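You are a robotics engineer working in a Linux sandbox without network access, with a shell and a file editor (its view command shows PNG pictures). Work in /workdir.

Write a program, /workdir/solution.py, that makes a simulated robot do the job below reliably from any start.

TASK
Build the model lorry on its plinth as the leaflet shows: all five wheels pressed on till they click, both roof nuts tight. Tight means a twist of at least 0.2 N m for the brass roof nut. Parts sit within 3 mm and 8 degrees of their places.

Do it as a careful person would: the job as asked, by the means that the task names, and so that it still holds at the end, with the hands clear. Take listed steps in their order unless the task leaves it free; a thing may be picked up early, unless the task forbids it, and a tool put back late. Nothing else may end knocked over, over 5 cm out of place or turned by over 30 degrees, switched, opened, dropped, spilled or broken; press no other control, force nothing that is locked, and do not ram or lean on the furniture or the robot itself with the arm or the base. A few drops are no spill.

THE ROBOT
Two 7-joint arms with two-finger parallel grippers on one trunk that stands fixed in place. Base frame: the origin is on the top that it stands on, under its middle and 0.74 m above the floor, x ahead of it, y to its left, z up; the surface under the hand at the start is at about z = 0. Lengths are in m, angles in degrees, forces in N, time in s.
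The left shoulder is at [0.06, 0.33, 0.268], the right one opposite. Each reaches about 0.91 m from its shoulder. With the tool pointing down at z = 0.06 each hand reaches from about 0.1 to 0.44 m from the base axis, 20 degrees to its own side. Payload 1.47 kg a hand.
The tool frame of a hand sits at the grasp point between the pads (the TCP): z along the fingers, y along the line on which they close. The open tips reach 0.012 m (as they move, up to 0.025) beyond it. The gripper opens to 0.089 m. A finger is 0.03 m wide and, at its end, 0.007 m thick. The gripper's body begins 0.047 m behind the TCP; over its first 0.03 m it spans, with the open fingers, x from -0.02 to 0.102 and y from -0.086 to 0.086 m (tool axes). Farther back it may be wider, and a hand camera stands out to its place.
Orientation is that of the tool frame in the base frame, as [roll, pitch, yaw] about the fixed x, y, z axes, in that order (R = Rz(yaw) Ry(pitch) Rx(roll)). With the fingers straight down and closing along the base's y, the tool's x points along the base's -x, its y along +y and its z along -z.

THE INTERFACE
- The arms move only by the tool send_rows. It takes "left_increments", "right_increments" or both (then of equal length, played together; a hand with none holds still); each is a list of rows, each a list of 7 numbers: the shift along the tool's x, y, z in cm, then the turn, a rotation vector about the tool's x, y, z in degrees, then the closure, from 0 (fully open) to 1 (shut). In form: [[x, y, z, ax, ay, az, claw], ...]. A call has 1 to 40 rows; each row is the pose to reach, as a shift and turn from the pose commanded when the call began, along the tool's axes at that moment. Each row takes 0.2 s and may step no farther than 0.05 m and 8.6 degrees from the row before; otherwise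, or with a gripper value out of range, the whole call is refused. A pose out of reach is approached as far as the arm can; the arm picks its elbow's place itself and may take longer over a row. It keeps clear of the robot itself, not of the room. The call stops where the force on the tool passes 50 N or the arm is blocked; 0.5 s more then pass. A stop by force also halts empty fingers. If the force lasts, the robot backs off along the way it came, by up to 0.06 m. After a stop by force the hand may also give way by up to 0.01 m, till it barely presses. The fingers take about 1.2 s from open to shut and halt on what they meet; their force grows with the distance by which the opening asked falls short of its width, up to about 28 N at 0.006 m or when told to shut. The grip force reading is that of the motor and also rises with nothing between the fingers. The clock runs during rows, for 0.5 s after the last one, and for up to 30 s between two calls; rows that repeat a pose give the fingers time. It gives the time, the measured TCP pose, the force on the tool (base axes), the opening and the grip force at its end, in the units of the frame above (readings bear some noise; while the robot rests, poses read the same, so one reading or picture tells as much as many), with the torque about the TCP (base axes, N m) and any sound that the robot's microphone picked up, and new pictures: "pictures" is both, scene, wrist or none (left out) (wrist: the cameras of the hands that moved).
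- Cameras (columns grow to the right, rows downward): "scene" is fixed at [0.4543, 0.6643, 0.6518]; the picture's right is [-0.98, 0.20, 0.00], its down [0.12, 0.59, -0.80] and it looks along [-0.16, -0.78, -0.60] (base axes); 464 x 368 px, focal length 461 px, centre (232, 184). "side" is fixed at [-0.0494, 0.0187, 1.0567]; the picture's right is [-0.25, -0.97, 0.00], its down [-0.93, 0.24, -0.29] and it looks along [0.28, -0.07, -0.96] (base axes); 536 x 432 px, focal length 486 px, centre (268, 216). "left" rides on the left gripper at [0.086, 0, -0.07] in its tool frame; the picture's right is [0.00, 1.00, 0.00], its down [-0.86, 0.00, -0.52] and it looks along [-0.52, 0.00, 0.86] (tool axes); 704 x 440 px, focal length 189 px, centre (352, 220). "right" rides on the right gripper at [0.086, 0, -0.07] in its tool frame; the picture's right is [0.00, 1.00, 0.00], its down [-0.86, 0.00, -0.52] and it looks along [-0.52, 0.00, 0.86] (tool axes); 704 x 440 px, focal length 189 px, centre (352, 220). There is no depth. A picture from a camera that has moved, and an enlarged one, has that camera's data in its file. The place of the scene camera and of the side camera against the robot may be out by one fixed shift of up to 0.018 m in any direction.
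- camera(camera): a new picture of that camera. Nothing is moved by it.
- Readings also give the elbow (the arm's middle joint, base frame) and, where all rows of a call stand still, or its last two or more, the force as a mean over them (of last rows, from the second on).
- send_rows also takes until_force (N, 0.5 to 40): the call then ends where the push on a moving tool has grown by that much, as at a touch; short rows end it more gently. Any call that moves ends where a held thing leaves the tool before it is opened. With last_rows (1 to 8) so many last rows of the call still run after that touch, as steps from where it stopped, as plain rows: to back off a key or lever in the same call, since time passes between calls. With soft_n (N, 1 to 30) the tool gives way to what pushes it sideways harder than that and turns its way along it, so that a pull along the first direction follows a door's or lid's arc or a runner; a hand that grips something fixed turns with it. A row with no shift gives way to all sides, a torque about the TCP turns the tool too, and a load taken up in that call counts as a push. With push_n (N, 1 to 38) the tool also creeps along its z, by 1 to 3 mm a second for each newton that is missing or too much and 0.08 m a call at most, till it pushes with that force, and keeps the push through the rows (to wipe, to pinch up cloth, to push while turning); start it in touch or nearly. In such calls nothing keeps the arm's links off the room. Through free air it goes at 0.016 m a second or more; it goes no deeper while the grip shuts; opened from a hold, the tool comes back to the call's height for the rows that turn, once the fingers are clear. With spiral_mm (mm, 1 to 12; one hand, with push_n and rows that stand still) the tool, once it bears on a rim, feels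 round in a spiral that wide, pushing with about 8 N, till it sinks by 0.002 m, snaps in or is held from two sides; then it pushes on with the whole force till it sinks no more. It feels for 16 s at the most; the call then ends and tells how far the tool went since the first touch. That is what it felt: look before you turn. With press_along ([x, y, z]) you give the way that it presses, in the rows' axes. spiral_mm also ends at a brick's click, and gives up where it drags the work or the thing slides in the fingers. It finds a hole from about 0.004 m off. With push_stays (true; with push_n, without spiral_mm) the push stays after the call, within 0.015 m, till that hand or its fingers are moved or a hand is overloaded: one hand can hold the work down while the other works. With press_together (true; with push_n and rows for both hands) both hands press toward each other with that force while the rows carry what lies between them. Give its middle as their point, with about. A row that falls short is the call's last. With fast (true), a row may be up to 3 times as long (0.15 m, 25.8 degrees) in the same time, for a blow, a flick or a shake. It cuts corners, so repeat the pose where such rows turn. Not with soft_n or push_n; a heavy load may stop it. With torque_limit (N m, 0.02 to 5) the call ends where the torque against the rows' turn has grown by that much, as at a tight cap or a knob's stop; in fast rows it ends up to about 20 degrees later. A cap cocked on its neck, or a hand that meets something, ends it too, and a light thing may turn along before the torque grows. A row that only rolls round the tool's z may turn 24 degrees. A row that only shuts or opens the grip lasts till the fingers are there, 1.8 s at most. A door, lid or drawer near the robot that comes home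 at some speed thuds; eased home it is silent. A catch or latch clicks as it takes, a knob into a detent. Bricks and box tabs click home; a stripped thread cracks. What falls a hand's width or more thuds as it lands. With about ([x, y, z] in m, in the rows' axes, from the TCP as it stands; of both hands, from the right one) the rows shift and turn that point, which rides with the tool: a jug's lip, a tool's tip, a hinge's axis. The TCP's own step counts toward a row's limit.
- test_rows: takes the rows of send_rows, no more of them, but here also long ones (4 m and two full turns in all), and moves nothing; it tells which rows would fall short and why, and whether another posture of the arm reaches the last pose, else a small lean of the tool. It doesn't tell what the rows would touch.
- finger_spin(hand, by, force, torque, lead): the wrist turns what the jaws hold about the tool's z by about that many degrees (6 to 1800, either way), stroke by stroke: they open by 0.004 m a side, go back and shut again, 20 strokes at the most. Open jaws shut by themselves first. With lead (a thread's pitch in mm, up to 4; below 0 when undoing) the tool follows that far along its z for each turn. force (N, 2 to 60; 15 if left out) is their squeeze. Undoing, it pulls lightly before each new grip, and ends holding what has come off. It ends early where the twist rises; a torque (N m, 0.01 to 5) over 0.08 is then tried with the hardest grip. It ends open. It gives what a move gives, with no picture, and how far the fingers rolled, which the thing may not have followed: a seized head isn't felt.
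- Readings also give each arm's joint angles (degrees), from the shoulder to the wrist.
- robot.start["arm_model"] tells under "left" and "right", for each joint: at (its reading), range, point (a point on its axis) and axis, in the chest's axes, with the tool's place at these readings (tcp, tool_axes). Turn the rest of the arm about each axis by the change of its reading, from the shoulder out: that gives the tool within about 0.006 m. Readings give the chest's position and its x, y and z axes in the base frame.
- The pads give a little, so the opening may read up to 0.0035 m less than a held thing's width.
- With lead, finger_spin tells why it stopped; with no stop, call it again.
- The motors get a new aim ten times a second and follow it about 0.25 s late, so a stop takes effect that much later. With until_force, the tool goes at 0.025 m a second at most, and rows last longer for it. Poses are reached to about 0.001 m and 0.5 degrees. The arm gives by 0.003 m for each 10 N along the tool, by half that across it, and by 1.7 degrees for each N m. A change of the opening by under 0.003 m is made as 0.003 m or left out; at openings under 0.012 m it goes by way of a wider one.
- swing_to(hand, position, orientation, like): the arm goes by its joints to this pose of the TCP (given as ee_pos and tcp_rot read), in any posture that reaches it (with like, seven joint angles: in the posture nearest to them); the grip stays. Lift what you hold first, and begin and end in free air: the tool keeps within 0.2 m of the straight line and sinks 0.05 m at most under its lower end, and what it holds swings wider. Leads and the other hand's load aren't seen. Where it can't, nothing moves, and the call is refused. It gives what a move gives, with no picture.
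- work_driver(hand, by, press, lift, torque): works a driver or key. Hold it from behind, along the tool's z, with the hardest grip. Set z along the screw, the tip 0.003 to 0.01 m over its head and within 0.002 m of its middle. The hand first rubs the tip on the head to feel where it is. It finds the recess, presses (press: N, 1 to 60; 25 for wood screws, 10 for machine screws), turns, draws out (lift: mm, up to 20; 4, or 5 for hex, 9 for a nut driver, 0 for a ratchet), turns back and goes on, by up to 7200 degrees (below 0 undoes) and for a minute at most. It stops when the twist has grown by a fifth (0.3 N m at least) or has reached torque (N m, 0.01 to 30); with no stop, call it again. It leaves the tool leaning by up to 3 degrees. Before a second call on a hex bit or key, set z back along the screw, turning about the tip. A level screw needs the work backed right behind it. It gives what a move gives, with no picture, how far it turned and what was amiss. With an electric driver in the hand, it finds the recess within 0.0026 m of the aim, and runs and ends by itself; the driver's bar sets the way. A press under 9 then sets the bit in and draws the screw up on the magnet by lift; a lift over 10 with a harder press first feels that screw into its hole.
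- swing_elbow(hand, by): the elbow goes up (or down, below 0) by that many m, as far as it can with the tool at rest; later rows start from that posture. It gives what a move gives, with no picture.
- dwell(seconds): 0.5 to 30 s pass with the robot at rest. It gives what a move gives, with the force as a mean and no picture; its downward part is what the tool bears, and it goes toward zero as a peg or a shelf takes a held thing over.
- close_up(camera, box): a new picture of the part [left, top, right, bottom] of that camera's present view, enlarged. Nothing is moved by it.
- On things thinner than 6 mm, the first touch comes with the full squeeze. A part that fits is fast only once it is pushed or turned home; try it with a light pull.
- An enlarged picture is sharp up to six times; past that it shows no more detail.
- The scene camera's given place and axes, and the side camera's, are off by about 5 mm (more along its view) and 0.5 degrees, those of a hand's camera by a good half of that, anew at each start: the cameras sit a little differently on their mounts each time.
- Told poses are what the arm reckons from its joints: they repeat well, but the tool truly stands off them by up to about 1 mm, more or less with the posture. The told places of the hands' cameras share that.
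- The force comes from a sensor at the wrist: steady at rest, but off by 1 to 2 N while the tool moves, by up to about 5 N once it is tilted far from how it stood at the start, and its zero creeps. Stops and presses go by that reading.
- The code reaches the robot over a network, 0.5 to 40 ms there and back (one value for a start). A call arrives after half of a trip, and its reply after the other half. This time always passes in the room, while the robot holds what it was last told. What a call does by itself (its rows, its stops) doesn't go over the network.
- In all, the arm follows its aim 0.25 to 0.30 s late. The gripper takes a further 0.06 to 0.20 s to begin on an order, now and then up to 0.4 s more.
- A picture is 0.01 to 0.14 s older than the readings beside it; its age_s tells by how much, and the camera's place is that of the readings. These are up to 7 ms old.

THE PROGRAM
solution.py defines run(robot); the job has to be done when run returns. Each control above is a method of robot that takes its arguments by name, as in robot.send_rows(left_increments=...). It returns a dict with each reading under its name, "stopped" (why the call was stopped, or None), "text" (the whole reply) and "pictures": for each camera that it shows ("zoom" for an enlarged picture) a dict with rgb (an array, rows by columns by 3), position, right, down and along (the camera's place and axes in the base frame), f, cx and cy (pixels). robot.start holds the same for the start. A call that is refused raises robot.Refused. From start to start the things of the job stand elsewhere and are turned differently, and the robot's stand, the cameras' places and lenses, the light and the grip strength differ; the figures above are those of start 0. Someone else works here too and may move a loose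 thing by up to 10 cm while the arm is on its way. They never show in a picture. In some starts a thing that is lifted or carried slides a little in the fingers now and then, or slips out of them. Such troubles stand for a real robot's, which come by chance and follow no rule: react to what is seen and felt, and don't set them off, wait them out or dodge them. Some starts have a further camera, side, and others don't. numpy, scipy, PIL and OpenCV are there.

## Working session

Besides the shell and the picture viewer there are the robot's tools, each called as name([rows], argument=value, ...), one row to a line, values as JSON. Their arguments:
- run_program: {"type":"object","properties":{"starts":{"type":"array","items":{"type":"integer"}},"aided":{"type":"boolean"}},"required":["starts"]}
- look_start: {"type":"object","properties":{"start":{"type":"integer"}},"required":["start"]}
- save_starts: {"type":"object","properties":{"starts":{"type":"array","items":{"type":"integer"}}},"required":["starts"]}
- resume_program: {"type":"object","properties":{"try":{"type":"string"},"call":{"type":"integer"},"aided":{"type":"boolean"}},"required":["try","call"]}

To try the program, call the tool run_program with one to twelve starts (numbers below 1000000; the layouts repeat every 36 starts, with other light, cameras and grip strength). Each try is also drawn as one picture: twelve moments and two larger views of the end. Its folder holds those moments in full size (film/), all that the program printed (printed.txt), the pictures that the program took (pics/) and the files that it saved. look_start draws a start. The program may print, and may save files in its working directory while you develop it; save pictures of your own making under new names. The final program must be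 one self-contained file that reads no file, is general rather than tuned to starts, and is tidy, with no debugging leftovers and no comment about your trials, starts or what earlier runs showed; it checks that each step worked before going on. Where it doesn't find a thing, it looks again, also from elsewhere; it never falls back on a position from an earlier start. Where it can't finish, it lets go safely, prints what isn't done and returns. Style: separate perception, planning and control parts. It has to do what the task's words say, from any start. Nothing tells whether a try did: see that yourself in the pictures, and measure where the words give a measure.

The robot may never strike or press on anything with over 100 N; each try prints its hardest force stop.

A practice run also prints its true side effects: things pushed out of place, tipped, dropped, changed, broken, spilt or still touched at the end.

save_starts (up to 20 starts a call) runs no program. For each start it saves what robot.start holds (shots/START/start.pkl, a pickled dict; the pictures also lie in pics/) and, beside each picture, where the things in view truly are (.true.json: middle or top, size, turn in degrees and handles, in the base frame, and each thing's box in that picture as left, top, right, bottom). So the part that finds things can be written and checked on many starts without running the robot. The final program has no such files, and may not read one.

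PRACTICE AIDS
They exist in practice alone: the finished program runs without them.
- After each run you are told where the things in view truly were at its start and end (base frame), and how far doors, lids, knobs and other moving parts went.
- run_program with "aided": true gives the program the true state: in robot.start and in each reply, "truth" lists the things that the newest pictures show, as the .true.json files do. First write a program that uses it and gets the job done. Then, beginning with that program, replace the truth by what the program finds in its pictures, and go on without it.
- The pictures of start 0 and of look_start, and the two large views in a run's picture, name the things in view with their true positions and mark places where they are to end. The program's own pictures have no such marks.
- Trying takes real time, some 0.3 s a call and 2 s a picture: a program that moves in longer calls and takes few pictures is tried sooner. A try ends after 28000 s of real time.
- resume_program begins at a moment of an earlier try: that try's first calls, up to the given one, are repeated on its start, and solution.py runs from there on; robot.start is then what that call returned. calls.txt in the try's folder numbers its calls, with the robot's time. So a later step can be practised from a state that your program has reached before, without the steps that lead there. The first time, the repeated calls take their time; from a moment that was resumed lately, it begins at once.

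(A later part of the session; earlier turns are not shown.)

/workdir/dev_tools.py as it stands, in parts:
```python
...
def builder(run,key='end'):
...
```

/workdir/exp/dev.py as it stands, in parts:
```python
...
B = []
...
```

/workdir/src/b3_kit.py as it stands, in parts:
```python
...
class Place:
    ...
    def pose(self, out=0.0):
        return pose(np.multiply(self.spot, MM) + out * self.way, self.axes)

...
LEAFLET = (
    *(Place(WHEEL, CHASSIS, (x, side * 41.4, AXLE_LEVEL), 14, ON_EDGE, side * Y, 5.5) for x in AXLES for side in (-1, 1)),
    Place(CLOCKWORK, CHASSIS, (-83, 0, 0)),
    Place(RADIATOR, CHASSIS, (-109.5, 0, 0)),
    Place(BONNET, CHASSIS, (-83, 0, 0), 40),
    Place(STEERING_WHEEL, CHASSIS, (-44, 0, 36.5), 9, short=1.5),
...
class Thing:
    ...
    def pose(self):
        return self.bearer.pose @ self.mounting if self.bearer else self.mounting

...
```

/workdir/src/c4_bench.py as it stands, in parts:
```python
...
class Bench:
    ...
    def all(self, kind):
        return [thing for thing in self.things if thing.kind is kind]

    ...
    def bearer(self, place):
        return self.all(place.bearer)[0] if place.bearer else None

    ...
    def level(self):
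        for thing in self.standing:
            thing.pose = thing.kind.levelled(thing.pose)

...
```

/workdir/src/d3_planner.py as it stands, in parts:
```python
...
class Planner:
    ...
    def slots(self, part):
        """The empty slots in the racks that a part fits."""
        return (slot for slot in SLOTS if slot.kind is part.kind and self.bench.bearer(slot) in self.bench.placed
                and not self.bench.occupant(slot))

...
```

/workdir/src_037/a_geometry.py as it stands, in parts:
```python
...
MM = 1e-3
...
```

```bash
cd /workdir; cat src/b3_kit.py
```

```text
# ======================================================================================
# The parts and the leaflet's steps
# ======================================================================================

@dataclass(eq=False)
class Grasp:
    """The tool's pose in a part's frame, the width that the fingers close on, and how poor a hold that gives.

    Grasps of one family come from the same direction.
    """
    tool: np.ndarray
    width: float
    flaw: float = 0.0
    family: tuple = ()


@dataclass(eq=False)
class Pinch:
    """A box in a part (mm) on whose faces the fingers can close along an axis, and what speaks against doing so."""
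    closing: np.ndarray
    xs: tuple
    ys: tuple
    zs: tuple
    flaw: float = 0.0

    LEANS = np.arange(-60, 61, 15) * DEG
    RISES = np.array([-11, -8, -5, 1.6, 2.6, 4.5, 7.5, 11, 15, 20, 26]) * MM

    def bearings(self):
        """Each way of coming at the box: the side that is taken for its bottom, and the tool's axes."""
        across = np.roll(self.closing, 1), np.roll(self.closing, 2)
        for side, sign, lean, flip in itertools.product(across, (-1, 1), self.LEANS, (-1, 1)):
            fingers = turn(self.closing, lean) @ (sign * side)
            yield sign * side, np.transpose([np.cross(flip * self.closing, fingers), flip * self.closing, fingers])

    def grasps(self, down, axes, shape):
        """The grasps of one bearing, with the pads' leading corners at several heights and places along the box."""
        low, high = np.transpose([self.xs, self.ys, self.zs]) * MM
        width, middle, along = (high - low) @ self.closing, (low + high) / 2, np.cross(self.closing, down)
        half = (high - low) / 2 * (1 - self.closing)
        face = middle + list(itertools.product(*(np.linspace(-size, size, round(size / MM) + 1) for size in half)))
        corner = axes @ [PAD * np.sign(np.round(axes[:, 0] @ down, 6)), 0, tip_reach(width)]
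        slides = np.arange(-26, 27) * 2.5 * MM
        underneath = (shape.corners @ down).max() - middle @ down - half @ np.abs(down)
        for rise in np.unique(np.maximum(self.RISES, 1.6 * MM - underneath)):
            places = middle + (half @ np.abs(down) - rise) * down - corner + slides[:, None] * along
            x, _, z = np.moveaxis((face - places[:, None]) @ axes - tip_reach(width) * Z, -1, 0)
            inset = np.minimum(PAD - np.abs(x), np.minimum(-z, PAD_LENGTH + z))
            shares = (inset > 0) / np.maximum((inset > 0).sum(1, keepdims=True), 1)
            patch = shares @ face
            size = np.sqrt(np.abs(shares @ (face**2).sum(1) - (patch**2).sum(1)))
            lever = np.linalg.norm((patch - shape.balance) * (1 - self.closing), axis=1)
            flaws = (0.6 * np.exp(-np.maximum(inset.max(1), 0) / (4 * MM)) + 0.5 * np.exp(-size / (3 * MM))
                     + 8 * lever + 0.5 * np.abs(slides) + self.flaw)
            for index in range(flaws.argmin() % 3, len(slides), 3):
                if inset[index].max() > 0.8 * MM:
                    yield Grasp(pose(places[index], axes), width, flaws[index], (self, *axes.round(3).ravel()))


@dataclass(eq=False)
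class Kind:
    """A sort of thing.

    turns counts the turns about its z that leave it as it was, and a reversible one may be turned over as well.
    up is the direction in it that points up on the lorry.
    """
    name: str
    shape: Shape
    colours: str
    turns: int = 1
    pinches: tuple = ()
    reversible: bool = False
    up: tuple = (0, 0, 1)

    @cached_property
    def twins(self):
        return np.array([pose(rotation=turn(Z, 2 * np.pi * index / self.turns) @ turn(X, over * np.pi))
                         for over in range(1 + self.reversible) for index in range(self.turns)])

    def nearest(self, where, other):
        """Of a pose's twins, the one that is turned least from another pose."""
        twins = where @ self.twins
        return twins[np.einsum("nij,ij->n", twins[:, :3, :3], other[:3, :3]).argmax()]

    def unlike(self, directions, others, angle):
        """Whether no twin turns some directions into any of the others."""
        turned = self.twins[:, :3, :3] @ directions
        return all(np.abs(turned - other).max((1, 2)).min() > angle for other in others)

    @cached_property
    def rests(self):
        """The ways in which it can lie on the table, the right way up first."""
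        downs = []
        for down in self.shape.footings:
            if self.unlike(down[:, None], downs, 12 * DEG):
                downs.append(down[:, None])
        return sorted((self.resting(upending(down.ravel())) for down in downs), key=self.uprightness, reverse=True)

    @cached_property
    def attitudes(self):
        """Its rests, and ways of being tilted that are spread evenly between them."""
        downs = [-rest[2, :3, None] for rest in self.rests]
        for down in unit(np.array([each for each in itertools.product(range(-4, 5), repeat=3) if any(each)])):
            if self.unlike(down[:, None], downs, 17 * DEG):
                downs.append(down[:, None])
        return [self.resting(upending(down.ravel())) for down in downs]

    @cached_property
    def tips(self):
        """Ways of standing it on an edge from which it falls the right way up."""
        def height(axis, tilt):
            return carry(self.resting(turn(axis, tilt * DEG) @ self.rests[0][:3, :3]), self.shape.balance)[2]

        return [self.resting(turn(axis, tilt * DEG) @ self.rests[0][:3, :3]) for tilt in (30, 60) for axis in (X, Y, -X, -Y)
                if np.diff([height(axis, angle) for angle in range(0, tilt + 11, 10)]).min() > 0]

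    @cached_property
    def doubles(self):
        """The turns about its bulk, other than its twins, that leave it looking much the same."""
        bulk = max(self.shape.hulls, key=lambda hull: ConvexHull(hull).volume)
        middle, size = (bulk.min(0) + bulk.max(0)) / 2, np.ptp(self.shape.corners, axis=0)
        found = [np.eye(3)]
        for over, quarter in itertools.product((0, 1), range(2 if abs(size[0] - size[1]) < 2 * MM else 1)):
            axes = turn(Z, quarter * np.pi / 2) @ turn(X, over * np.pi)
            if self.unlike(axes, found, DEG):
                found.append(axes)
        return [pose(middle, axes) @ pose(-middle) for axes in found[1:]]

    def uprightness(self, where):
        return ((where @ self.twins)[:, 2, :3] @ self.up).max()

    def resting(self, axes):
        return pose(-(self.shape.corners @ axes[2]).min() * Z, axes)

    def levelled(self, where):
        """A pose put flat on the table, if it is all but that."""
        for rest, twin in itertools.product(self.rests, self.twins):
            off = (rest @ twin)[2] - where[2]
            if np.linalg.norm(off[:3]) < 3 * DEG and abs(off[3]) < 5 * MM:
                return slid(rest @ twin, where)
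        return where

    @cached_property
    def grasps(self):
        found = []
        for pinch in self.pinches:
            bearings = []
            for down, axes in pinch.bearings():
                if self.unlike(np.c_[down, axes], bearings, DEG):
                    bearings.append(np.c_[down, axes])
                    found += pinch.grasps(down, axes, self.shape)
        return found


CHASSIS = Kind("chassis", draw_chassis(), "purple yellow", 1, (Pinch(Y, (-60, 60), (-31.75, 31.75), (-17, 0)),))
WHEEL_RACK = Kind("wheel rack", draw_rack(66, 40, 12), "yellow", 2, (Pinch(Y, (-60, 60), (-40, 40), (0, 12)),))
BOARD_RACK = Kind("board rack", draw_rack(46, 49.7, 16), "yellow")
WHEEL = Kind("wheel", draw_wheel(), "dark", 24, reversible=True, up=(0, 1, 0), pinches=(
    Pinch(X, (-21.65, 21.65), (0, 0), (-6, 6)), Pinch(Z, (-13, 13), (-13, 13), (-6.5, 6.5), 0.9)))
CLOCKWORK = Kind("clockwork unit", draw_clockwork(), "dark", 2, (
    Pinch(Y, (-16, 16), (-16.9, 16.9), (0, 24)), Pinch(X, (-16.9, 16.9), (-16, 16), (0, 24), 0.2)))
RADIATOR = Kind("radiator", draw_radiator(), "yellow pale", 2, (
    Pinch(Y, (-4.6, 4.6), (-22, 22), (0, 37)), Pinch(X, (-5.45, 5.45), (-21, 21), (0, 37), 0.2)))
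BONNET = Kind("bonnet", draw_bonnet(), "teal", 2, (
    Pinch(Y, (-19.5, 19.5), (-20, 20), (0, 31)), Pinch(X, (-19.5, 19.5), (-20, 20), (29.5, 31), 0.3)))
STEERING_WHEEL = Kind("steering wheel", draw_steering_wheel(), "dark", 24, reversible=True, pinches=(
    Pinch(X, (-13, 13), (0, 0), (-4.5, 4.5)), Pinch(Z, (-8, 8), (-8, 8), (-4.5, 4.5), 0.3)))
SEAT = Kind("seat", draw_seat(), "red", 1, (
    Pinch(Y, (-11, 11), (-19, 19), (0, 15)), Pinch(Y, (6, 11), (-19, 19), (0, 39)),
    Pinch(X, (5.1, 12), (-18, 18), (17, 39), 0.3), Pinch(X, (-12, 12), (-18, 18), (0, 15), 0.3),
    Pinch(Z, (-11, 3), (-18, 18), (0, 16), 0.3)))
BED = Kind("load bed", draw_bed(), "yellow teal", 1, (
    Pinch(Y, (-50, 50), (-28.45, 28.45), (0, 11.9)), Pinch(X, (-50.1, -48.5), (-25, 25), (13, 50), 0.5),
    Pinch(Z, (-44, 50), (-28, 28), (0, 11.9), 0.3)))
TAILBOARD = Kind("tailboard", draw_board(4), "pale yellow", 2, (
    Pinch(Y, (-12.7, 12.7), (-3.3, 3.3), (0, 23.6)), Pinch(X, (-25.4, 25.4), (-0.75, 0.75), (0, 25), 0.5)))
SIDEBOARD = Kind("sideboard", draw_board(6), "teal yellow", 2, (
    Pinch(Y, (-21, 21), (-0.75, 0.75), (0, 25)), Pinch(X, (-38.1, 38.1), (-0.75, 0.75), (0, 25), 0.5)))
ROOF = Kind("roof", draw_roof(), "pale yellow", 2, (
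    Pinch(Y, (-38, 38), (-28, 28), (0, 10)), Pinch(X, (-38.1, 38.1), (-28, 28), (8.5, 10), 0.3)))
NUT = Kind("nut", draw_nut(), "yellow pale", 24, (
    Pinch(X, (-12.1, 12.1), (0, 0), (3, 13)), Pinch(Z, (-4, 4), (-4, 4), (0, 13), 0.3)))
BASES = (CHASSIS, WHEEL_RACK, BOARD_RACK)
KIT = (*BASES, CLOCKWORK, RADIATOR, BONNET, STEERING_WHEEL, SEAT, BED, ROOF, NUT, NUT)


@dataclass(eq=False)
class Place:
    """Where a kind of part goes on the kind that bears it, or on the table.

    It goes in along a way; it meets its pins at entry, and is let go while still short of home (mm).
    """
    kind: Kind
    bearer: Kind | None
    spot: tuple
    entry: float = 10.0
    axes: np.ndarray = field(default_factory=lambda: np.eye(3))
    way: np.ndarray = field(default_factory=lambda: Z)
    short: float = 0.0

    def pose(self, out=0.0):
        return pose(np.multiply(self.spot, MM) + out * self.way, self.axes)

    @property
    def threaded(self):
        return self.kind is NUT and self.bearer is CHASSIS

    @property
    def rough(self):
        """Whether the part is left to find its own rest on the table."""
        return self.short and not self.bearer


ON_EDGE = turn(X, 90 * DEG)
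CROSSWISE = turn(Z, 90 * DEG)
SLOTS = (
    *(Place(WHEEL, WHEEL_RACK, (x, y, 25.5), 9, ON_EDGE) for x in (-38, 38) for y in (-23, 23)),
    *(Place(SIDEBOARD, BOARD_RACK, (0, y, 16)) for y in (-36, 0)),
    Place(TAILBOARD, BOARD_RACK, (0, 36, 16)),
)
LEAFLET = (
    *(Place(WHEEL, CHASSIS, (x, side * 41.4, AXLE_LEVEL), 14, ON_EDGE, side * Y, 5.5) for x in AXLES for side in (-1, 1)),
    Place(CLOCKWORK, CHASSIS, (-83, 0, 0)),
    Place(RADIATOR, CHASSIS, (-109.5, 0, 0)),
    Place(BONNET, CHASSIS, (-83, 0, 0), 40),
    Place(STEERING_WHEEL, CHASSIS, (-44, 0, 36.5), 9, short=1.5),
    Place(SEAT, CHASSIS, (-8.1, 0, 0)),
    Place(BED, CHASSIS, (63.5, 0, 0)),
    Place(TAILBOARD, BED, (44, 0, 11.9), axes=CROSSWISE),
    *(Place(SIDEBOARD, BED, (-6, side * 23, 11.9)) for side in (-1, 1)),
    Place(ROOF, CHASSIS, (-27, 0, 58), 11, CROSSWISE),
    *(Place(NUT, CHASSIS, (x, y, 68), 9, short=6) for x, y in PILLARS),
)


class Thing:
    """One thing of the kit.

    Its mounting is its pose on what bears it, or in the base frame; None while it is lost.
    Its anchor is the mounting that it was put in, before any picture had a say.
    Its haunts are mountings and bearers at which it is worth looking for it then.
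    """

    def __init__(self, kind):
        self.kind = kind
        self.mounting = self.anchor = None
        self.bearer = None
        self.load = []
        self.last_seen = None
        self.haunts = []
        self.sought = False

    def put(self, mounting, bearer=None):
        if self.bearer:
            self.bearer.load.remove(self)
        if bearer:
            bearer.load.append(self)
        self.mounting, self.anchor, self.bearer = mounting, mounting, bearer

    def hand_to(self, bearer):
        """Let another thing, or the table, bear it where it is."""
        self.put(inverse(bearer.pose) @ self.pose if bearer else self.pose, bearer)

    def lose(self):
        self.last_seen, self.sought = self.pose, False
        self.put(None)

    def mark(self):
        self.haunts = [(self.mounting, self.bearer)]

    @property
    def stray(self):
        """Whether it is a part that has been lost once and is not in or on anything that holds it."""
        return self.last_seen is not None and not self.bearer and self.kind not in BASES

    @property
    def root(self):
        return self.bearer.root if self.bearer else self

    @property
    def family(self):
        return [self] + [member for thing in self.load for member in thing.family]

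    @property
    def pose(self):
        return self.bearer.pose @ self.mounting if self.bearer else self.mounting

    @pose.setter
    def pose(self, where):
        self.mounting = inverse(self.bearer.pose) @ where if self.bearer else where

    @property
    def middle(self):
        return carry(self.pose, self.kind.shape.middle)

    @property
    def corners(self):
        return carry(self.pose, self.whole.corners)

    @property
    def whole(self):
        """Its shape with all that it bears."""
        borne = [(thing.whole, thing.mounting) for thing in self.load]
        return Group([(self.kind.shape, np.eye(4)), *borne]) if borne else self.kind.shape
```

```bash
cd /workdir; cat dev_tools.py exp/why.py exp/rests.py; cat src/b1_shapes.py | sed -n 60,144p
```

```text
from lab import *
OLD=[0,1,6,10,11,12,13,14,15,16,17,18,2,3,4,5,7,8,9,19,20]   # new index -> index in states of runs <= 027
def states(run):
    S=pickle.load(open(glob.glob(f'/workdir/runs/{run}/**/states.pkl',recursive=True)[0],'rb'))
    if int(run[:3])<=27:
        for d in S.values(): convert(d)
    return S
def convert(d):
    T=[d['things'][i] for i in OLD]
    d['things']=[(m@pose(rotation=ON_EDGE) if 12<=k<16 else m,None if i is None else OLD.index(i)) for k,(m,i) in enumerate(T)]
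    d['fitted']={s:OLD.index(t) for s,t in d['fitted'].items()}
    return d
def bench(d,palms=None):
    b=Bench(); T=b.things+(palms or [Thing(Kind('hand',Shape(),'dark')) for _ in range(2)])
    for t,(place,i) in zip(T,d['things']): t.put(place,None if i is None else T[i])
    if 'heights' in d: b.room.heights=d['heights'].astype(float); b.room.plain=d.get('plain',d['heights']==0)
    return b
def builder(run,key='end'):
    class R:
        start=pickle.load(open(glob.glob(f'/workdir/runs/{run}/**/first.pkl',recursive=True)[0],'rb'))
    b=Builder(R); d=states(run)[key]
    T=b.bench.things+[a.palm for a in b.arms]
    for t,(place,i) in zip(T,d['things']): t.put(place,None if i is None else T[i])
    b.fitted.update({LEAFLET[s]:T[t] for s,t in d['fitted'].items()})
    b.bench.room.heights=d['heights'].astype(float); b.bench.room.plain=d.get('plain',d['heights']==0)
    if os.path.exists(f'/tmp/room_{run}.pkl'): b.bench.room.heights,b.bench.room.plain=pickle.load(open(f'/tmp/room_{run}.pkl','rb'))
    b.bench.room.settle()
    for a in b.arms: a.__dict__.update(d['arms'][a.side])
    for t,(seen,haunts) in zip(T,d.get('lore',[])): t.last_seen,t.haunts=seen,[(m,None if i is None else T[i]) for m,i in haunts]
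    for a in b.arms if 'more' in d else []:
        s,g=d['more'][a.side]; a.stand,a.grasp=s and Stand(a,*s),g and Grasp(*g)
    b.arms.sort(key=lambda a:a.side!=d['first'])
    return b
def from_truth(i):
    class R: start=start(i)
    b=Builder(R); t=truth(i); B=b.bench
    def get(n): return [x for x in t if n in x['name']]
    def put(kind,c,yaw,k=0):
        th=B.all(kind)[k]; Rm=turn(Z,yaw*DEG); m=Rm@kind.shape.middle; th.put(pose([c[0]-m[0],c[1]-m[1],0],Rm)@kind.rests[0])
    for n,kind in (('chassis',CHASSIS),('clockwork',CLOCKWORK),('bonnet',BONNET),('radiator',RADIATOR),('seat',SEAT),('cab roof',ROOF),('bed',BED),('steering',STEERING_WHEEL),('nut',NUT)):
        x=get(n)[0]; put(kind,x['centre'],x['yaw'])
    w=get('lorry wheel'); put(WHEEL_RACK,np.mean([x['centre'] for x in w],0),w[0]['yaw'])
    s=get('board'); c=np.mean([x['centre'] for x in s],0); d=np.subtract(get('tailboard')[0]['centre'],c); put(BOARD_RACK,c,np.arctan2(d[1],d[0])/DEG-90)
    P=np.vstack([carry(x.pose,x.kind.shape.corners) for x in B.placed]); lo,hi=P.min(0)-.12,P.max(0)+.12; S=B.room.spots
    B.room.heights[(S[...,0]<hi[0])&(S[...,1]>min(lo[1],-.5))&(S[...,1]<max(hi[1],.5))]=0; B.room.heights[S[...,0]<.9]*=(np.abs(S[...,1])>1.1)[S[...,0]<.9]; B.room.plain=B.room.heights==0; B.room.settle()
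    return b
"""why.py run kind index step : why a part cannot be brought"""
from lab import *
import dev_tools as D
from exp.feas import short
def get(a): return D.from_truth(int(a)) if a.isdigit() else D.builder(a,34 if a=='018_start0' else 'end')
def why(b,part,step,n=8):
    A,B=Berth(b.reach,part),Berth(b.reach,part,step)
    print('part at',part.middle,'from feet',np.linalg.norm((part.middle-FEET)[:,:2],axis=1),'place',b.bench.where(step)[:3,3])
    for name,bs in (('start',(A,)),('goal',(B,)),('both',(A,B))):
        print(name)
        for c,g in itertools.islice(shortlist(*bs),n):
            row=[]
            for be in bs:
                row.append('|')
                for _,arm,w in b.reach.modes():
                    s=be.stands(arm,w,[g]).get(g); row.append('%s:%.1f'%(short(s),s.cost) if s else '-')
            print('  %.2f flaw %.2f w %.0f'%(c,g.flaw,g.width/MM),g.tool[:3,2].round(2),(carry(g.tool,tip_reach(g.width)*Z)/MM).round(),*row)
def parts_of(b,arm,postures):
    R=b.reach; other=R.other(arm).chain; c,r,inb=arm.chain.balls(postures)
    room=(b.bench.room.clearance(c)-r)
    own=(np.linalg.norm(c[:,inb:,None]-arm.chain.column[:,:3],axis=-1)-arm.chain.column[:,3]).min(-1)-r[inb:]
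    body=np.vstack([POLE_BALLS,other.column]); oth=(np.linalg.norm(c[:,:,None]-body[:,:3],axis=-1)-body[:,3]).min(-1)-r
    return room.min(1),own.min(1),oth.min(1),room.argmin(1),own.argmin(1)+inb
def best_margins(b,A,gs):
    for g in gs:
        tools=[t for t,_ in A.tools(g)]
        print('grasp',g.tool[:3,2].round(2),g.tool[:3,0].round(2),len(tools))
        for _,arm,w in b.reach.modes():
            for si,style in enumerate(Chain.STYLES[w]):
                best=None
                for ret in Reach.RETREATS:
                    P=np.array([[t,*b.reach._approach(t,ret)] for t in tools]); q,room=arm.chain.solve(P.reshape(-1,4,4),style); m=parts_of(b,arm,q)
                    sc=np.min([room*.06,*m[:3]],0).reshape(-1,4); i=sc.min(1).argmax(); j=4*i+sc[i].argmin()
                    if best is None or sc.min(1).max()>best[0]: best=(sc.min(1).max(),ret,j%4,room[j]/DEG,[x[j] for x in m],q[j])
                if best[0]>-.05: print('   ',arm.side,w,si,'ret',best[1],'at',best[2],'joint %.0f'%best[3],'room/own/other',(np.array(best[4][:3])/MM).round(),best[4][3:],(best[5]/DEG).round())
if __name__=='__main__':
    b=get(sys.argv[1]); b.bench.level(); k=int(sys.argv[2]); step=LEAFLET[k]; parts=b.bench.all(step.kind); part=parts[int(sys.argv[3]) if len(sys.argv)>3 else 0]
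    for s in LEAFLET[:k]:
        p=[t for t in b.bench.all(s.kind) if t not in b.fitted.values() and t is not part][0]; p.put(s.pose(),b.bench.bearer(s)); b.fitted[s]=p
    why(b,part,step)
"""rests.py run [steps]: plans for each kind lying in each rest on an open spot"""
from lab import *
import dev_tools as D
from exp.feas import check
run=sys.argv[1]; S=D.states(run); keys={len(d['fitted']):k for k,d in S.items() if k!='end'}
rng=np.random.default_rng(int(os.environ.get('SEED',0)))
for n in map(int,sys.argv[2:]):
    step=LEAFLET[n]
    for i,rest in enumerate(step.kind.rests):
        b=D.builder(run,keys[n]); B=b.bench; B.level()
        if arm:=next((a for a in b.arms if a.held),None): arm.held.put(pose([.4,0,0]))
        parts=[p for p in B.all(step.kind) if p not in b.fitted.values()]; part=parts[0]
        for p in parts[1:]: p.put(None)
        spot=b.planner.open_spots(part,())[1]
        part.put(pose(spot,turn(Z,rng.uniform(0,6.28)))@rest)
        for s in b.remaining[1:]: b.fitted[s]=None
        b.site=B.chassis.pose
        check(b,'%s rest %s'%(step.kind.name,rest[2,:3].round(1)))
        for x, z in itertools.product((-11, 11), (0, 24)):
            shape.ring((x, 0, z), 2.5)
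    return shape


def draw_radiator():
    shape = Shape(1.0)
    shape.box((-5.45, 5.45), (-22, 22), (0, 38), bevel=0.83, trim=1.5)
    shape.rod((0, 0, 0), 3.15, (38, 41.8))
    return shape


def draw_bonnet():
    shape = Shape(1.0)
    shape.box((-19.5, 19.5), (-20, 20), (29.5, 31))
    for side in (-1, 1):
        shape.box((-19.5, 19.5), (side * 18.5, side * 20), (0, 29.5))
    for x, y, z in itertools.product(grid(3), grid(3), (29.5, 31)):
        shape.ring((x, y, z), 2.1 if x or y else 3.2)
    return shape


def draw_steering_wheel():
    shape = Shape(1.0)
    shape.rod((0, 0, 0), 13, (-4.5, 4.5))
    for side, radius in itertools.product((-1, 1), (10.2, 6.45, 2.75)):
        shape.ring((0, 0, side * 4.5), radius)
    return shape


def draw_seat():
    shape = Shape(1.0)
    shape.box((-12, 12), (-19, 19), (0, 16), bevel=1.28, trim=2)
    shape.box((5.1, 12), (-19, 19), (16, 40.3), bevel=1.28, trim=2)
    for side in (-1, 1):
        shape.ring((-2.9, side * 11, 16), 2.95)
    return shape


def draw_bed():
    shape = Shape(1.2)
    shape.box((-50.9, 50.9), (-28.45, 28.45), (0, 11.9))
    shape.box((-50.1, -48.5), (-25.3, 25.3), (11.9, 50), trim=2)
    for side in (-1, 1):
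        for x, y in ((side * 18, 0), (-31.4, side * 23), (19.4, side * 23), (44, side * 12.7)):
            shape.ring((x, y, 11.9), 2.6)
    return shape


def draw_board(columns):
    half = columns * PITCH / 2
    shape = Shape(1.0)
    shape.box((-half, half), (-0.75, 0.75), (0, 25.3), trim=2.5)
    for side in (-1, 1):
        shape.rod((side * (half - PITCH), 0, 0), 3.3, (0, 23.6))
        shape.rod((side * (half - PITCH), 0, 0), 2, (-10, 0), rims=(False, False))
        for x, z in itertools.product(grid(columns), 12.7 + grid(2)):
            shape.ring((x, side * 0.75, z), 2.1, axis=1)
    return shape


def draw_roof():
    shape = Shape(1.2)
    shape.box((-38.1, 38.1), (-28, 28), (8.5, 10))
    for side in (-1, 1):
        shape.box((-38.1, 38.1), (side * 26.5, side * 28), (0, 8.5))
        shape.ring((side * 26, 0, 10), 3.4)
    for x, y, z in itertools.product(grid(6), grid(4), (8.5, 10)):
        shape.ring((x, y, z), 2.05)
    return shape


def draw_nut():
    shape = Shape(0.8)
    shape.rod((0, 0, 0), 12.1, (3, 13))
    shape.rod((0, 0, 0), 6, (0, 3), rims=(True, False))
    for z in (0, 13):
        shape.ring((0, 0, z), 3.25)
    return shape


def draw_rack(half_x, half_y, height):
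    shape = Shape(1.5)
    shape.box((-half_x, half_x), (-half_y, half_y), (0, height), trim=3)
    return shape
```

```bash
cd /workdir; cat src/d2_reach.py
```

```text
def skyline(points, cell=1.5 * MM):
    """The highest of the points over each spot."""
    points = points[np.argsort(-points[:, 2])]
    return points[np.unique(np.floor(points[:, :2] / cell) @ [1e4, 1], return_index=True)[1]]


def crowding(tool, opening, points):
    """The cost of bringing the hand straight down among some points: none with room to spare, infinite with none."""
    hand, back = draw_hand(round(opening, 4), with_camera=True), inverse(tool)
    corners = carry(tool, hand.corners).reshape(-1, 8, 3)
    lowest = corners[..., 2].min()
    if lowest < 1.3 * MM:
        return np.inf
    low, high = corners.min(1).T[..., None] - 4 * MM, corners.max(1).T[..., None] + 4 * MM
    x, y, z = np.ascontiguousarray(points.T)
    near = ((z > low[2]) & (x > low[0]) & (x < high[0]) & (y > low[1]) & (y < high[1])).any(0)
    local, below = carry(back, points[near]), carry(back, tool[:3, 3] - 100 * Z)
    for skin, cost in ((3 * MM, 0.0), (1.3 * MM, 0.18)):
        if not len(local) or not len(local := local[hand.hides(local, below, -skin)]):
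            return cost + 0.1 * (lowest < 2.4 * MM)
    return np.inf


@dataclass(eq=False)
class Stand:
    """An arm's way to a tool pose: from a gate at travel level to a hover, and straight down from there.

    above is the posture at the gate; sweep is how far the hand can roll on, once it is there.
    """
    arm: "Arm"
    tool: np.ndarray
    hover: np.ndarray
    gate: np.ndarray
    above: np.ndarray
    cost: float
    sweep: float = 0.0


def cheapest(options):
    return min(filter(None, options), key=lambda option: option.cost, default=None)


def with_sweeps(stands):
    """Of one arm's stands all round an upright axis, those from which the hand can roll on for long."""
    kept = []
    for stand in stands:
        alike = [other.above[6] for other in stands if np.abs(other.above - stand.above)[:6].max() < 3 * DEG]
        for ahead in sorted(np.subtract(alike, stand.above[6])):
            if 0 < ahead - stand.sweep < 20 * DEG:
                stand.sweep = ahead
        if stand.sweep > 130 * DEG:
            stand.cost += 0.5 * max(290 * DEG - stand.sweep, 0)
            kept.append(stand)
    return kept


class Reach:
    """Finds postures that keep an arm clear of the room and of the rest of the robot."""

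    JOINT_ROOM = 4 * DEG
    CLEARANCE = 4 * MM
    RETREATS = (0.0, 0.06, 0.12)

    def __init__(self, bench, arms):
        self.bench = bench
        self.arms = arms
        self.shunned = []
        self.barred = []
        self.slack = 0.0

    def other(self, arm):
        return next(each for each in self.arms if each is not arm)

    def modes(self):
        """Each arm with each way of turning its wrist, and what it costs to take to that."""
        return sorted(((0.15 * rank + 0.6 * abs(wrist), arm, wrist) for rank, arm in enumerate(self.arms)
                       for wrist in Chain.STYLES), key=lambda mode: mode[0])

    def clearance(self, arm, postures, other_posture=Chain.PARKED):
        """How far the arm keeps, in each posture, from the room and from the rest of the robot."""
        other = self.other(arm).chain
        centres, radii, inboard = arm.chain.balls(postures)
        other_centres, other_radii, _ = other.balls(other_posture[None])
        body = np.vstack([POLE_BALLS, other.column, np.c_[other_centres[0], other_radii]])
        gaps = self.bench.room.clearance(centres) - radii
        for balls, first in ((body, 0), (arm.chain.column, inboard)):
            apart = np.linalg.norm(centres[:, first:, None] - balls[:, :3], axis=-1) - balls[:, 3]
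            gaps[:, first:] = np.minimum(gaps[:, first:], apart.min(-1) - radii[first:])
        return gaps.min(1)

    def _strain(self, arm, paths, style):
        """For each path of tool poses, the posture at its end and how near to its limits the arm comes on it."""
        postures, room = arm.chain.solve(np.reshape(paths, (-1, 4, 4)), style)
        clearance = self.clearance(arm, postures).reshape(len(paths), -1).min(1)
        postures, room = postures.reshape(len(paths), -1, 7), room.reshape(len(paths), -1).min(1)
        sound = (room > self.JOINT_ROOM) & (clearance > self.CLEARANCE - self.slack) & (np.ptp(postures[..., 6], axis=1) < 2)
        strain = 0.7 * (1 - np.clip(room / (20 * DEG), 0, 1)) + 1 - np.minimum(clearance / 0.04, 1)
        return postures[:, -1], np.where(sound, strain, np.inf)

    def _approach(self, tool, retreat):
        """The poses from a hover up to a gate that lies so far back from the nearest of the robot's feet."""
        away = min(((tool[:3, 3] - foot) * [1, 1, 0] for foot in FEET), key=np.linalg.norm)
        lift = HOVER
        if retreat and tool[2, 3] < 0.05:
            lift = min(self.bench.surface(tool[:3, 3], within=0.08)[:, 2].max(initial=0) + 8 * MM, HOVER)
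        hover = raised(tool, min(tool[2, 3] + lift, TRAVEL_LEVEL))
        gate = shifted(raised(tool, TRAVEL_LEVEL), retreat * unit(away))
        return hover, (hover + gate) / 2, gate

    def _passes(self, midway):
        return crowding(shifted(midway, -0.04 * Z), 0.06, self.bench.surface(midway[:3, 3])) < np.inf

    def stands(self, arm, wrist, tools):
        """For each of some tool poses the arm's best stand, or None."""
        found = [None] * len(tools)
        in_range = [index for index, tool in enumerate(tools) if np.linalg.norm(tool[:3, 3] - arm.chain.foot) < 0.92]
        for rank, style in enumerate(Chain.STYLES[wrist]):
            wanted = [index for index in in_range if not found[index] or found[index].cost > 0.7]
            low = dict(zip(wanted, self._strain(arm, [tools[index] for index in wanted], style)[1])) if wanted else {}
            for retreat in self.RETREATS:
                paths = {index: self._approach(tools[index], retreat) for index in low if low[index] < np.inf}
                if not paths:
                    break
                for index, above, strain in zip(paths, *self._strain(arm, list(paths.values()), style)):
                    sound = strain < np.inf and Chain.wrist(above) == wrist and not self._is_barred(arm, above)
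                    if sound and (not retreat or self._passes(paths[index][1])):
                        cost = max(strain, low.pop(index)) + 0.2 * bool(rank) + 2 * retreat
                        stand = Stand(arm, tools[index], *paths[index][::2], above, cost)
                        found[index] = cheapest([found[index], stand])
        for stand in filter(None, found):
            stand.cost += self._misgiving(stand) + 0.02 * abs(stand.above[6] - arm.posture[6])
        return found

    def _is_barred(self, arm, above):
        """Whether the arm has found no way to a gate, or down from it, in much the same posture."""
        return any(bad.arm is arm and np.abs(bad.above - above).max() < 15 * DEG for bad in self.barred)

    def _misgiving(self, stand):
        """What speaks against a stand because others have led nowhere with the arm, or with the hand, held much alike."""
        def arm_alike(bad, joints):
            return bad.arm is stand.arm and np.abs(bad.above - stand.above)[:joints].max() < 25 * DEG

        def hand_alike(bad):
            return np.abs((bad.tool * stand.tool).sum(0)[1:3]).min() > 0.9 and gap(bad.tool, stand.tool)[0] < 0.03

        return (sum(0.7 * arm_alike(bad, 7) + 0.4 * hand_alike(bad) for bad in self.shunned)
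                + sum(0.6 * arm_alike(bad, 6) for bad in self.barred))

    def best_stand(self, tools, opening, points, turning=False, modes=None):
        """The best stand of either arm at any of some tool poses, with the hand coming down among some points."""
        fitting = [(tool, cost) for tool in tools if (cost := crowding(tool, opening, points)) < np.inf]
        best = None
        for surcharge, arm, wrist in modes or self.modes():
            if not best or surcharge < best.cost:
                stands = self.stands(arm, wrist, [tool for tool, _ in fitting])
                for stand, (_, cost) in zip(stands, fitting):
                    if stand:
                        stand.cost += cost + surcharge
                stands = list(filter(None, stands))
                best = cheapest([best, *(with_sweeps(stands) if turning else stands)])
        return best

    def lookouts(self, spot):
        """Stands from which a hand's camera has a spot of the table and its surroundings in view."""
        for arm in self._watchers(spot):
            x, y, _ = spot - arm.chain.foot
            bearing = np.arctan2(y, x)
            above = arm.chain.foot + np.clip(np.hypot(x, y), 0.24, 0.55) * turn(Z, bearing) @ X
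            yaws = bearing + (-1 if arm.posture[6] > 0 else 1) * np.array([90, 0, -90]) * DEG
            yield from self._aloft(arm, [pose(above, hand_down(yaw)) for yaw in yaws])

    def vantages(self, spots, outward):
        """Stands with a hand's camera right above one of some spots, looking back against a direction."""
        yaws = np.arctan2(outward[1], outward[0]) + np.array([0, 70, -70]) * DEG
        for spot, arm in itertools.product(spots, self._watchers(spots[0])):
            yield from self._aloft(arm, [pose(spot, hand_down(yaw)) @ pose(-CAMERA[:3, 3]) for yaw in yaws])

    def _watchers(self, spot):
        return sorted(self.arms, key=lambda arm: 0.3 * bool(arm.held) + abs(np.linalg.norm(spot - arm.chain.foot) - 0.35))

    def _aloft(self, arm, tools):
        return filter(None, self.stands(arm, arm.wrist, [raised(tool, LOOKOUT_LEVEL) for tool in tools]))


class Router:
    """Finds ways through free air from an arm's present posture to a goal."""

    # What a route has to keep from all round it and from the table: as a rule, and where there is no other way.
    MARGINS = ((0.02, 0.17), (0.011, 0.17), (0.005, 0.15))

    def __init__(self, reach, arm, goal):
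        self.reach, self.arm, self.chain = reach, arm, arm.chain
        self.ends = np.array([arm.posture, goal])
        self.at_ends = self._figures(self.ends)

    def routes(self):
        """Lists of postures to swing to in turn: the short and usual ones first, the tight ones last."""
        for margins, ways in itertools.product(self.MARGINS, (self._usual, self._detours)):
            chains = [np.array([self.ends[0], *vias, self.ends[1]]) for vias in ways(margins)]
            for chain in sorted(chains, key=lambda chain: (np.abs(np.diff(chain, axis=0)).max(1) + 0.3).sum())[:300]:
                if self._passable(chain, margins):
                    yield [leg for first, last in zip(chain, chain[1:]) for leg in self._legs(first, last)]

    def _usual(self, _margins):
        """Ways by lifting the hand, or by drawing it in, at either end."""
        def ways_out(posture):
            tool, tucked = self.chain.forward(posture[None])[0][0], self.chain.tucked(posture)
            style = posture / DEG, Chain.STYLES[Chain.wrist(posture)][0][1]
            lifted, room = self.chain.solve([raised(tool, LOOKOUT_LEVEL)], style)
            ways = [[], [tucked], [np.r_[tucked[:6], 0]]]
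            return ways + ([[lifted[0]], [lifted[0], tucked]] if room[0] > 0 else [])

        return [out + back[::-1] for out, back in itertools.product(*map(ways_out, self.ends))]

    def _detours(self, margins):
        """Ways by one or two postures drawn at random, with a load kept about as upright as it is at the ends."""
        random, anchors = np.random.default_rng(0), [*self.ends, *map(self.chain.tucked, self.ends)]
        vias = random.dirichlet([0.4] * 4, 3000) @ anchors + random.normal(0, 22 * DEG, (3000, 7))
        vias = np.clip(vias, self.chain.limits[0] + 6 * DEG, self.chain.limits[1] - 6 * DEG)
        if self.arm.held:
            rising = self.chain.forward(np.vstack([self.ends, vias]))[0][:, 2, 2]
            vias = vias[rising[2:] < max(*rising[:2], -0.87)]
        vias = vias[self._free(vias, margins)][:200]
        out, back = ([via for via in vias if self._passable([end, via], margins)][:60] for end in self.ends)
        return [[first] if (first == last).all() else [first, last] for first in out for last in back]

    def _figures(self, postures):
        """How far the arm keeps from all round it, and from the table."""
        centres, radii, _ = self.chain.balls(postures)
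        return self.reach.clearance(self.arm, postures, self.reach.other(self.arm).posture), (centres[..., 2] - radii).min(1)

    def _free(self, postures, margins):
        """Which postures keep the margins. Near an end that does not keep them, less will do."""
        clearance, lowest = self._figures(postures)
        apart = np.abs(postures[:, None] - self.ends).max(2)
        needed = (self.at_ends[0] - 2 * MM + 10 * MM * apart / (40 * DEG)).min(1)
        return (clearance > np.minimum(needed, margins[0])) & (lowest > min(margins[1], self.at_ends[1].min() - 5 * MM))

    def _passable(self, chain, margins):
        return self._free(np.vstack([np.linspace(first, last, 4 + int(np.abs(last - first).max() / (4 * DEG)))
                                     for first, last in zip(chain, chain[1:])]), margins).all()

    def _legs(self, first, last):
        """A move by the joints, cut into pieces in which the tool keeps near to a straight line and a load goes gently."""
        places = self.chain.forward(np.linspace(first, last, 9))[0][:, :3, 3]
        gentle = not self.arm.held or np.linalg.norm(places[-1] - places[0]) < 0.15
        if gentle and np.linalg.norm(places - np.linspace(places[0], places[-1], 9), axis=1).max() < 0.12:
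            return [last]
        return self._legs(first, (first + last) / 2) + self._legs((first + last) / 2, last)
```

```bash
cd /workdir; cat > exp/t.py <<'E'
from lab import *
import dev_tools as D
from exp.why import why
from exp.feas import short
import time
run,key,k=sys.argv[1],int(sys.argv[2]),int(sys.argv[3])
b=D.builder(run,key); B=b.bench; B.level(); step=LEAFLET[k]
part=[p for p in B.all(step.kind) if p.stray][0]
print(part.pose.round(3)); print([r[2].round(3) for r in step.kind.rests])
for t in B.placed: print(t.kind.name,(t.middle/MM).round(), t.bearer and t.bearer.kind.name)
why(b,part,step)
for s in b.planner.slots(part):
    print('SLOT',s.spot); why(b,part,s,4)
E
OMP_NUM_THREADS=1 timeout 300 python -m exp.t 038_start161 534 11; cat exp/feas.py
```

```text
[[ 0.262 -0.     0.965  0.443]
 [ 0.965  0.    -0.262 -0.262]
 [ 0.     1.     0.     0.003]
 [ 0.     0.     0.     1.   ]]
[array([0.   , 1.   , 0.   , 0.003])]
chassis [387. -79.  66.] None
wheel rack [269. 228.   6.] None
board rack [ 296. -315.    8.] None
clockwork unit [394.   4.  74.] chassis
radiator [80. 55. 21.] None
bonnet [394.   4.  72.] chassis
steering wheel [ 493. -166.    4.] None
seat [388. -71.  76.] chassis
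load bed [ 382. -142.   81.] chassis
roof [457. 120.   5.] None
nut [ 650. -323.    6.] None
nut [ 581. -340.    6.] None
wheel [352.   7.  45.] chassis
wheel [241. 194.  26.] wheel rack
wheel [298. 262.  26.] wheel rack
wheel [252. 269.  26.] wheel rack
sideboard [ 451. -264.    3.] None
sideboard [ 296. -315.   24.] board rack
tailboard [ 332. -312.   24.] board rack
part at [ 0.4507 -0.2638  0.0033] from feet [0.5222 0.7108 0.3963] place [ 0.3594 -0.1345  0.0679]
start
  0.97 flaw 0.87 w 76 [ 0. -1.  0.] [ 0. -2. 12.] | - - - - - -
  0.97 flaw 0.87 w 76 [ 0. -1.  0.] [ 0. -2. 12.] | r:0.2 - rf:0.7 rf:0.8 - -
  1.01 flaw 0.91 w 76 [ 0. -1.  0.] [ 0. -2.  5.] | r:0.9 - rf:1.2 rf^:1.7 - -
  1.01 flaw 0.91 w 76 [ 0. -1.  0.] [ 0. -2.  5.] | r:0.2 - rf:0.6 rf:0.7 - -
  1.33 flaw 1.08 w 76 [ 0.   -0.97 -0.26] [0. 2. 1.] | r15:0.9 - - - - -
  1.34 flaw 1.09 w 76 [ 0.   -0.97  0.26] [ 0.  2. 24.] | r15:0.8 l15:0.8 r15f:1.1 r15f:1.3 - -
  1.36 flaw 1.11 w 76 [ 0.   -0.97  0.26] [ 0.  2. 17.] | r15:0.6 l15:0.6 r15f:1.0 r15f:1.2 - -
  1.38 flaw 1.13 w 76 [ 0.   -0.97 -0.26] [0. 2. 8.] | r15:1.0 - - - - -
goal
  0.07 flaw 0.07 w 2 [ 0.  0. -1.] [0. 0. 4.] | r:0.0 l:0.0 - rf:0.3 - -
  0.08 flaw 0.08 w 2 [ 0.  0. -1.] [0. 0. 8.] | r:0.0 l:0.0 - rf:0.3 - -
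  0.23 flaw 0.08 w 2 [ 0.26  0.   -0.97] [4. 0. 8.] | r15:0.2 l15:0.2 r15f:0.4 r15f:0.4 l15f:0.5 -
  0.25 flaw 0.10 w 2 [ 0.26  0.   -0.97] [ 4.  0. 11.] | r15:0.2 l15:0.2 r15f:0.4 r15f:0.4 l15f:0.5 -
  0.46 flaw 0.09 w 2 [ 0.5   0.   -0.87] [ 8.  0. 12.] | r30:0.4 l30:0.4 r30f:0.7 r30f:0.7 - -
  0.49 flaw 0.12 w 2 [ 0.5   0.   -0.87] [ 5.  0. 15.] | r30:0.4 l30:0.4 r30f:0.7 r30f:0.7 - -
  0.49 flaw 0.12 w 2 [-0.5   0.   -0.87] [-5.  0. 15.] | r30:0.4 l30:0.4 r30f:0.7 r30f:0.7 - -
  0.49 flaw 0.12 w 2 [-0.5   0.   -0.87] [-6.  0. 15.] | r30:0.4 l30:0.4 r30f:0.7 r30f:0.7 - -
both
SLOT (0, -36, 16)
part at [ 0.4507 -0.2638  0.0033] from feet [0.5222 0.7108 0.3963] place [ 0.2603 -0.3178  0.016 ]
start
  0.97 flaw 0.87 w 76 [ 0. -1.  0.] [ 0. -2. 12.] | - - - - - -
  0.97 flaw 0.87 w 76 [ 0. -1.  0.] [ 0. -2. 12.] | r:0.2 - rf:0.7 rf:0.8 - -
  1.01 flaw 0.91 w 76 [ 0. -1.  0.] [ 0. -2.  5.] | r:0.9 - rf:1.2 rf^:1.7 - -
  1.01 flaw 0.91 w 76 [ 0. -1.  0.] [ 0. -2.  5.] | r:0.2 - rf:0.6 rf:0.7 - -
goal
  0.07 flaw 0.07 w 2 [ 0.  0. -1.] [0. 0. 4.] | - l:0.7 rf^:1.0 rf:1.0 - -
  0.08 flaw 0.08 w 2 [ 0.  0. -1.] [0. 0. 8.] | - l:0.7 rf^:1.0 rf:1.0 - -
  0.23 flaw 0.08 w 2 [ 0.26  0.   -0.97] [4. 0. 8.] | - l15:0.9 r15f:1.2 r15f:1.1 - -
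  0.25 flaw 0.10 w 2 [ 0.26  0.   -0.97] [ 4.  0. 11.] | - l15:0.9 r15f:1.2 r15f:1.1 - -
both
  3.35 flaw 1.24 w 76 [ 0.   -0.5  -0.87] [ 0. 11.  7.] | - - - - - - | - - - - - -
  3.44 flaw 1.34 w 76 [ 0.   -0.5  -0.87] [ 0. 11. 15.] | - - - - - - | - - - - - -
  3.87 flaw 1.36 w 76 [ 0.   -0.71 -0.71] [0. 9. 9.] | - - - - - - | - - - - - -
  3.88 flaw 1.60 w 76 [ 0.   -0.87 -0.5 ] [ 0.  6. 15.] | - - - - - - | - - - - - -
from lab import *
import dev_tools as D
def short(s): return s.arm.side[0]+('%.0f'%(np.arccos(min(1,-s.tool[2,2]))/DEG) if s.tool[2,2]>-.999 else '')+('f' if abs(s.above[4])>2 else '')+('^' if np.hypot(*(s.gate-s.tool)[:2,3])>.01 else '')
def check(b,tag,verbose=False):
    out=[]; t0=time.time(); B=b.bench; B.level()
    for step in b.remaining:
        b.reach.slack=0
        for k in range(9):
            t1=time.time()
            try: m=b.mend_site() or b.fetching(step)
            except DeadEnd:
                b.reach.slack+=5*MM; out.append('[bolder]')
                if b.reach.slack<.016: continue
                out.append('[NO %s]'%step.kind.name); p=[t for t in B.all(step.kind) if t not in b.fitted.values()][0]; p.put(step.pose(),B.bearer(step)); b.fitted[step]=p; break
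            if verbose: print('  ',m.part.kind.name,short(m.stand),'w %.1f'%(m.grasp.width/MM),'tip',(carry(m.grasp.tool,tip_reach(m.grasp.width)*Z)/MM).round(),'flaw %.2f cost %.2f'%(m.grasp.flaw,m.cost),'%.1fs'%(time.time()-t1))
            if m.part.kind in BASES:
                d=m.place.pose()[:3,3]-m.part.pose[:3,3]; out.append('SHIFT-%s(%.0f,%.0f,%.0f %s)'%(m.part.kind.name[:4],d[0]/MM,d[1]/MM,heading(m.place.pose()@inverse(m.part.pose))/DEG,short(m.stand)))
            else: out.append(('' if m.part.kind is step.kind else m.part.kind.name[:4].upper()+':')+short(m.stand)+('' if m.place is step else '>slot' if m.place.bearer else '>table')+('(%.1f)'%m.cost if m.cost>2 else ''))
            if time.time()-t1>25: out.append('<%.0fs>'%(time.time()-t1))
            b.arms.sort(key=lambda a:a is not m.stand.arm); m.part.put(m.place.pose(),B.bearer(m.place))
            if m.place.rough:
                out[-1]+='~%d'%m.place.short; kd=m.part.kind; w=m.part.pose
                r=kd.rests[0] if kd.levelled(w) is w else kd.levelled(w); m.part.put(slid(r,w))
            if m.place is step: b.fitted[step]=m.part; break
        f={WHEEL:b.planner.squeezing,STEERING_WHEEL:b.planner.pressing,NUT:b.planner.screwing}.get(step.kind)
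        if f:
            s=f(step)
            if not s: out.append('[FAST]')
            elif s.cost>1.5 or 0<s.sweep<4: out.append('{%s %.1f %.0f}'%(short(s),s.cost,s.sweep/DEG))
    print(tag,' '.join(out),'%.0fs'%(time.time()-t0),flush=True)
if __name__=='__main__':
  for a in sys.argv[1:]:
    if a!='-v': check(D.from_truth(int(a)) if a.isdigit() else D.builder(a,min((k for k in D.states(a) if k!='end'),default='end')),a,'-v' in sys.argv)
```

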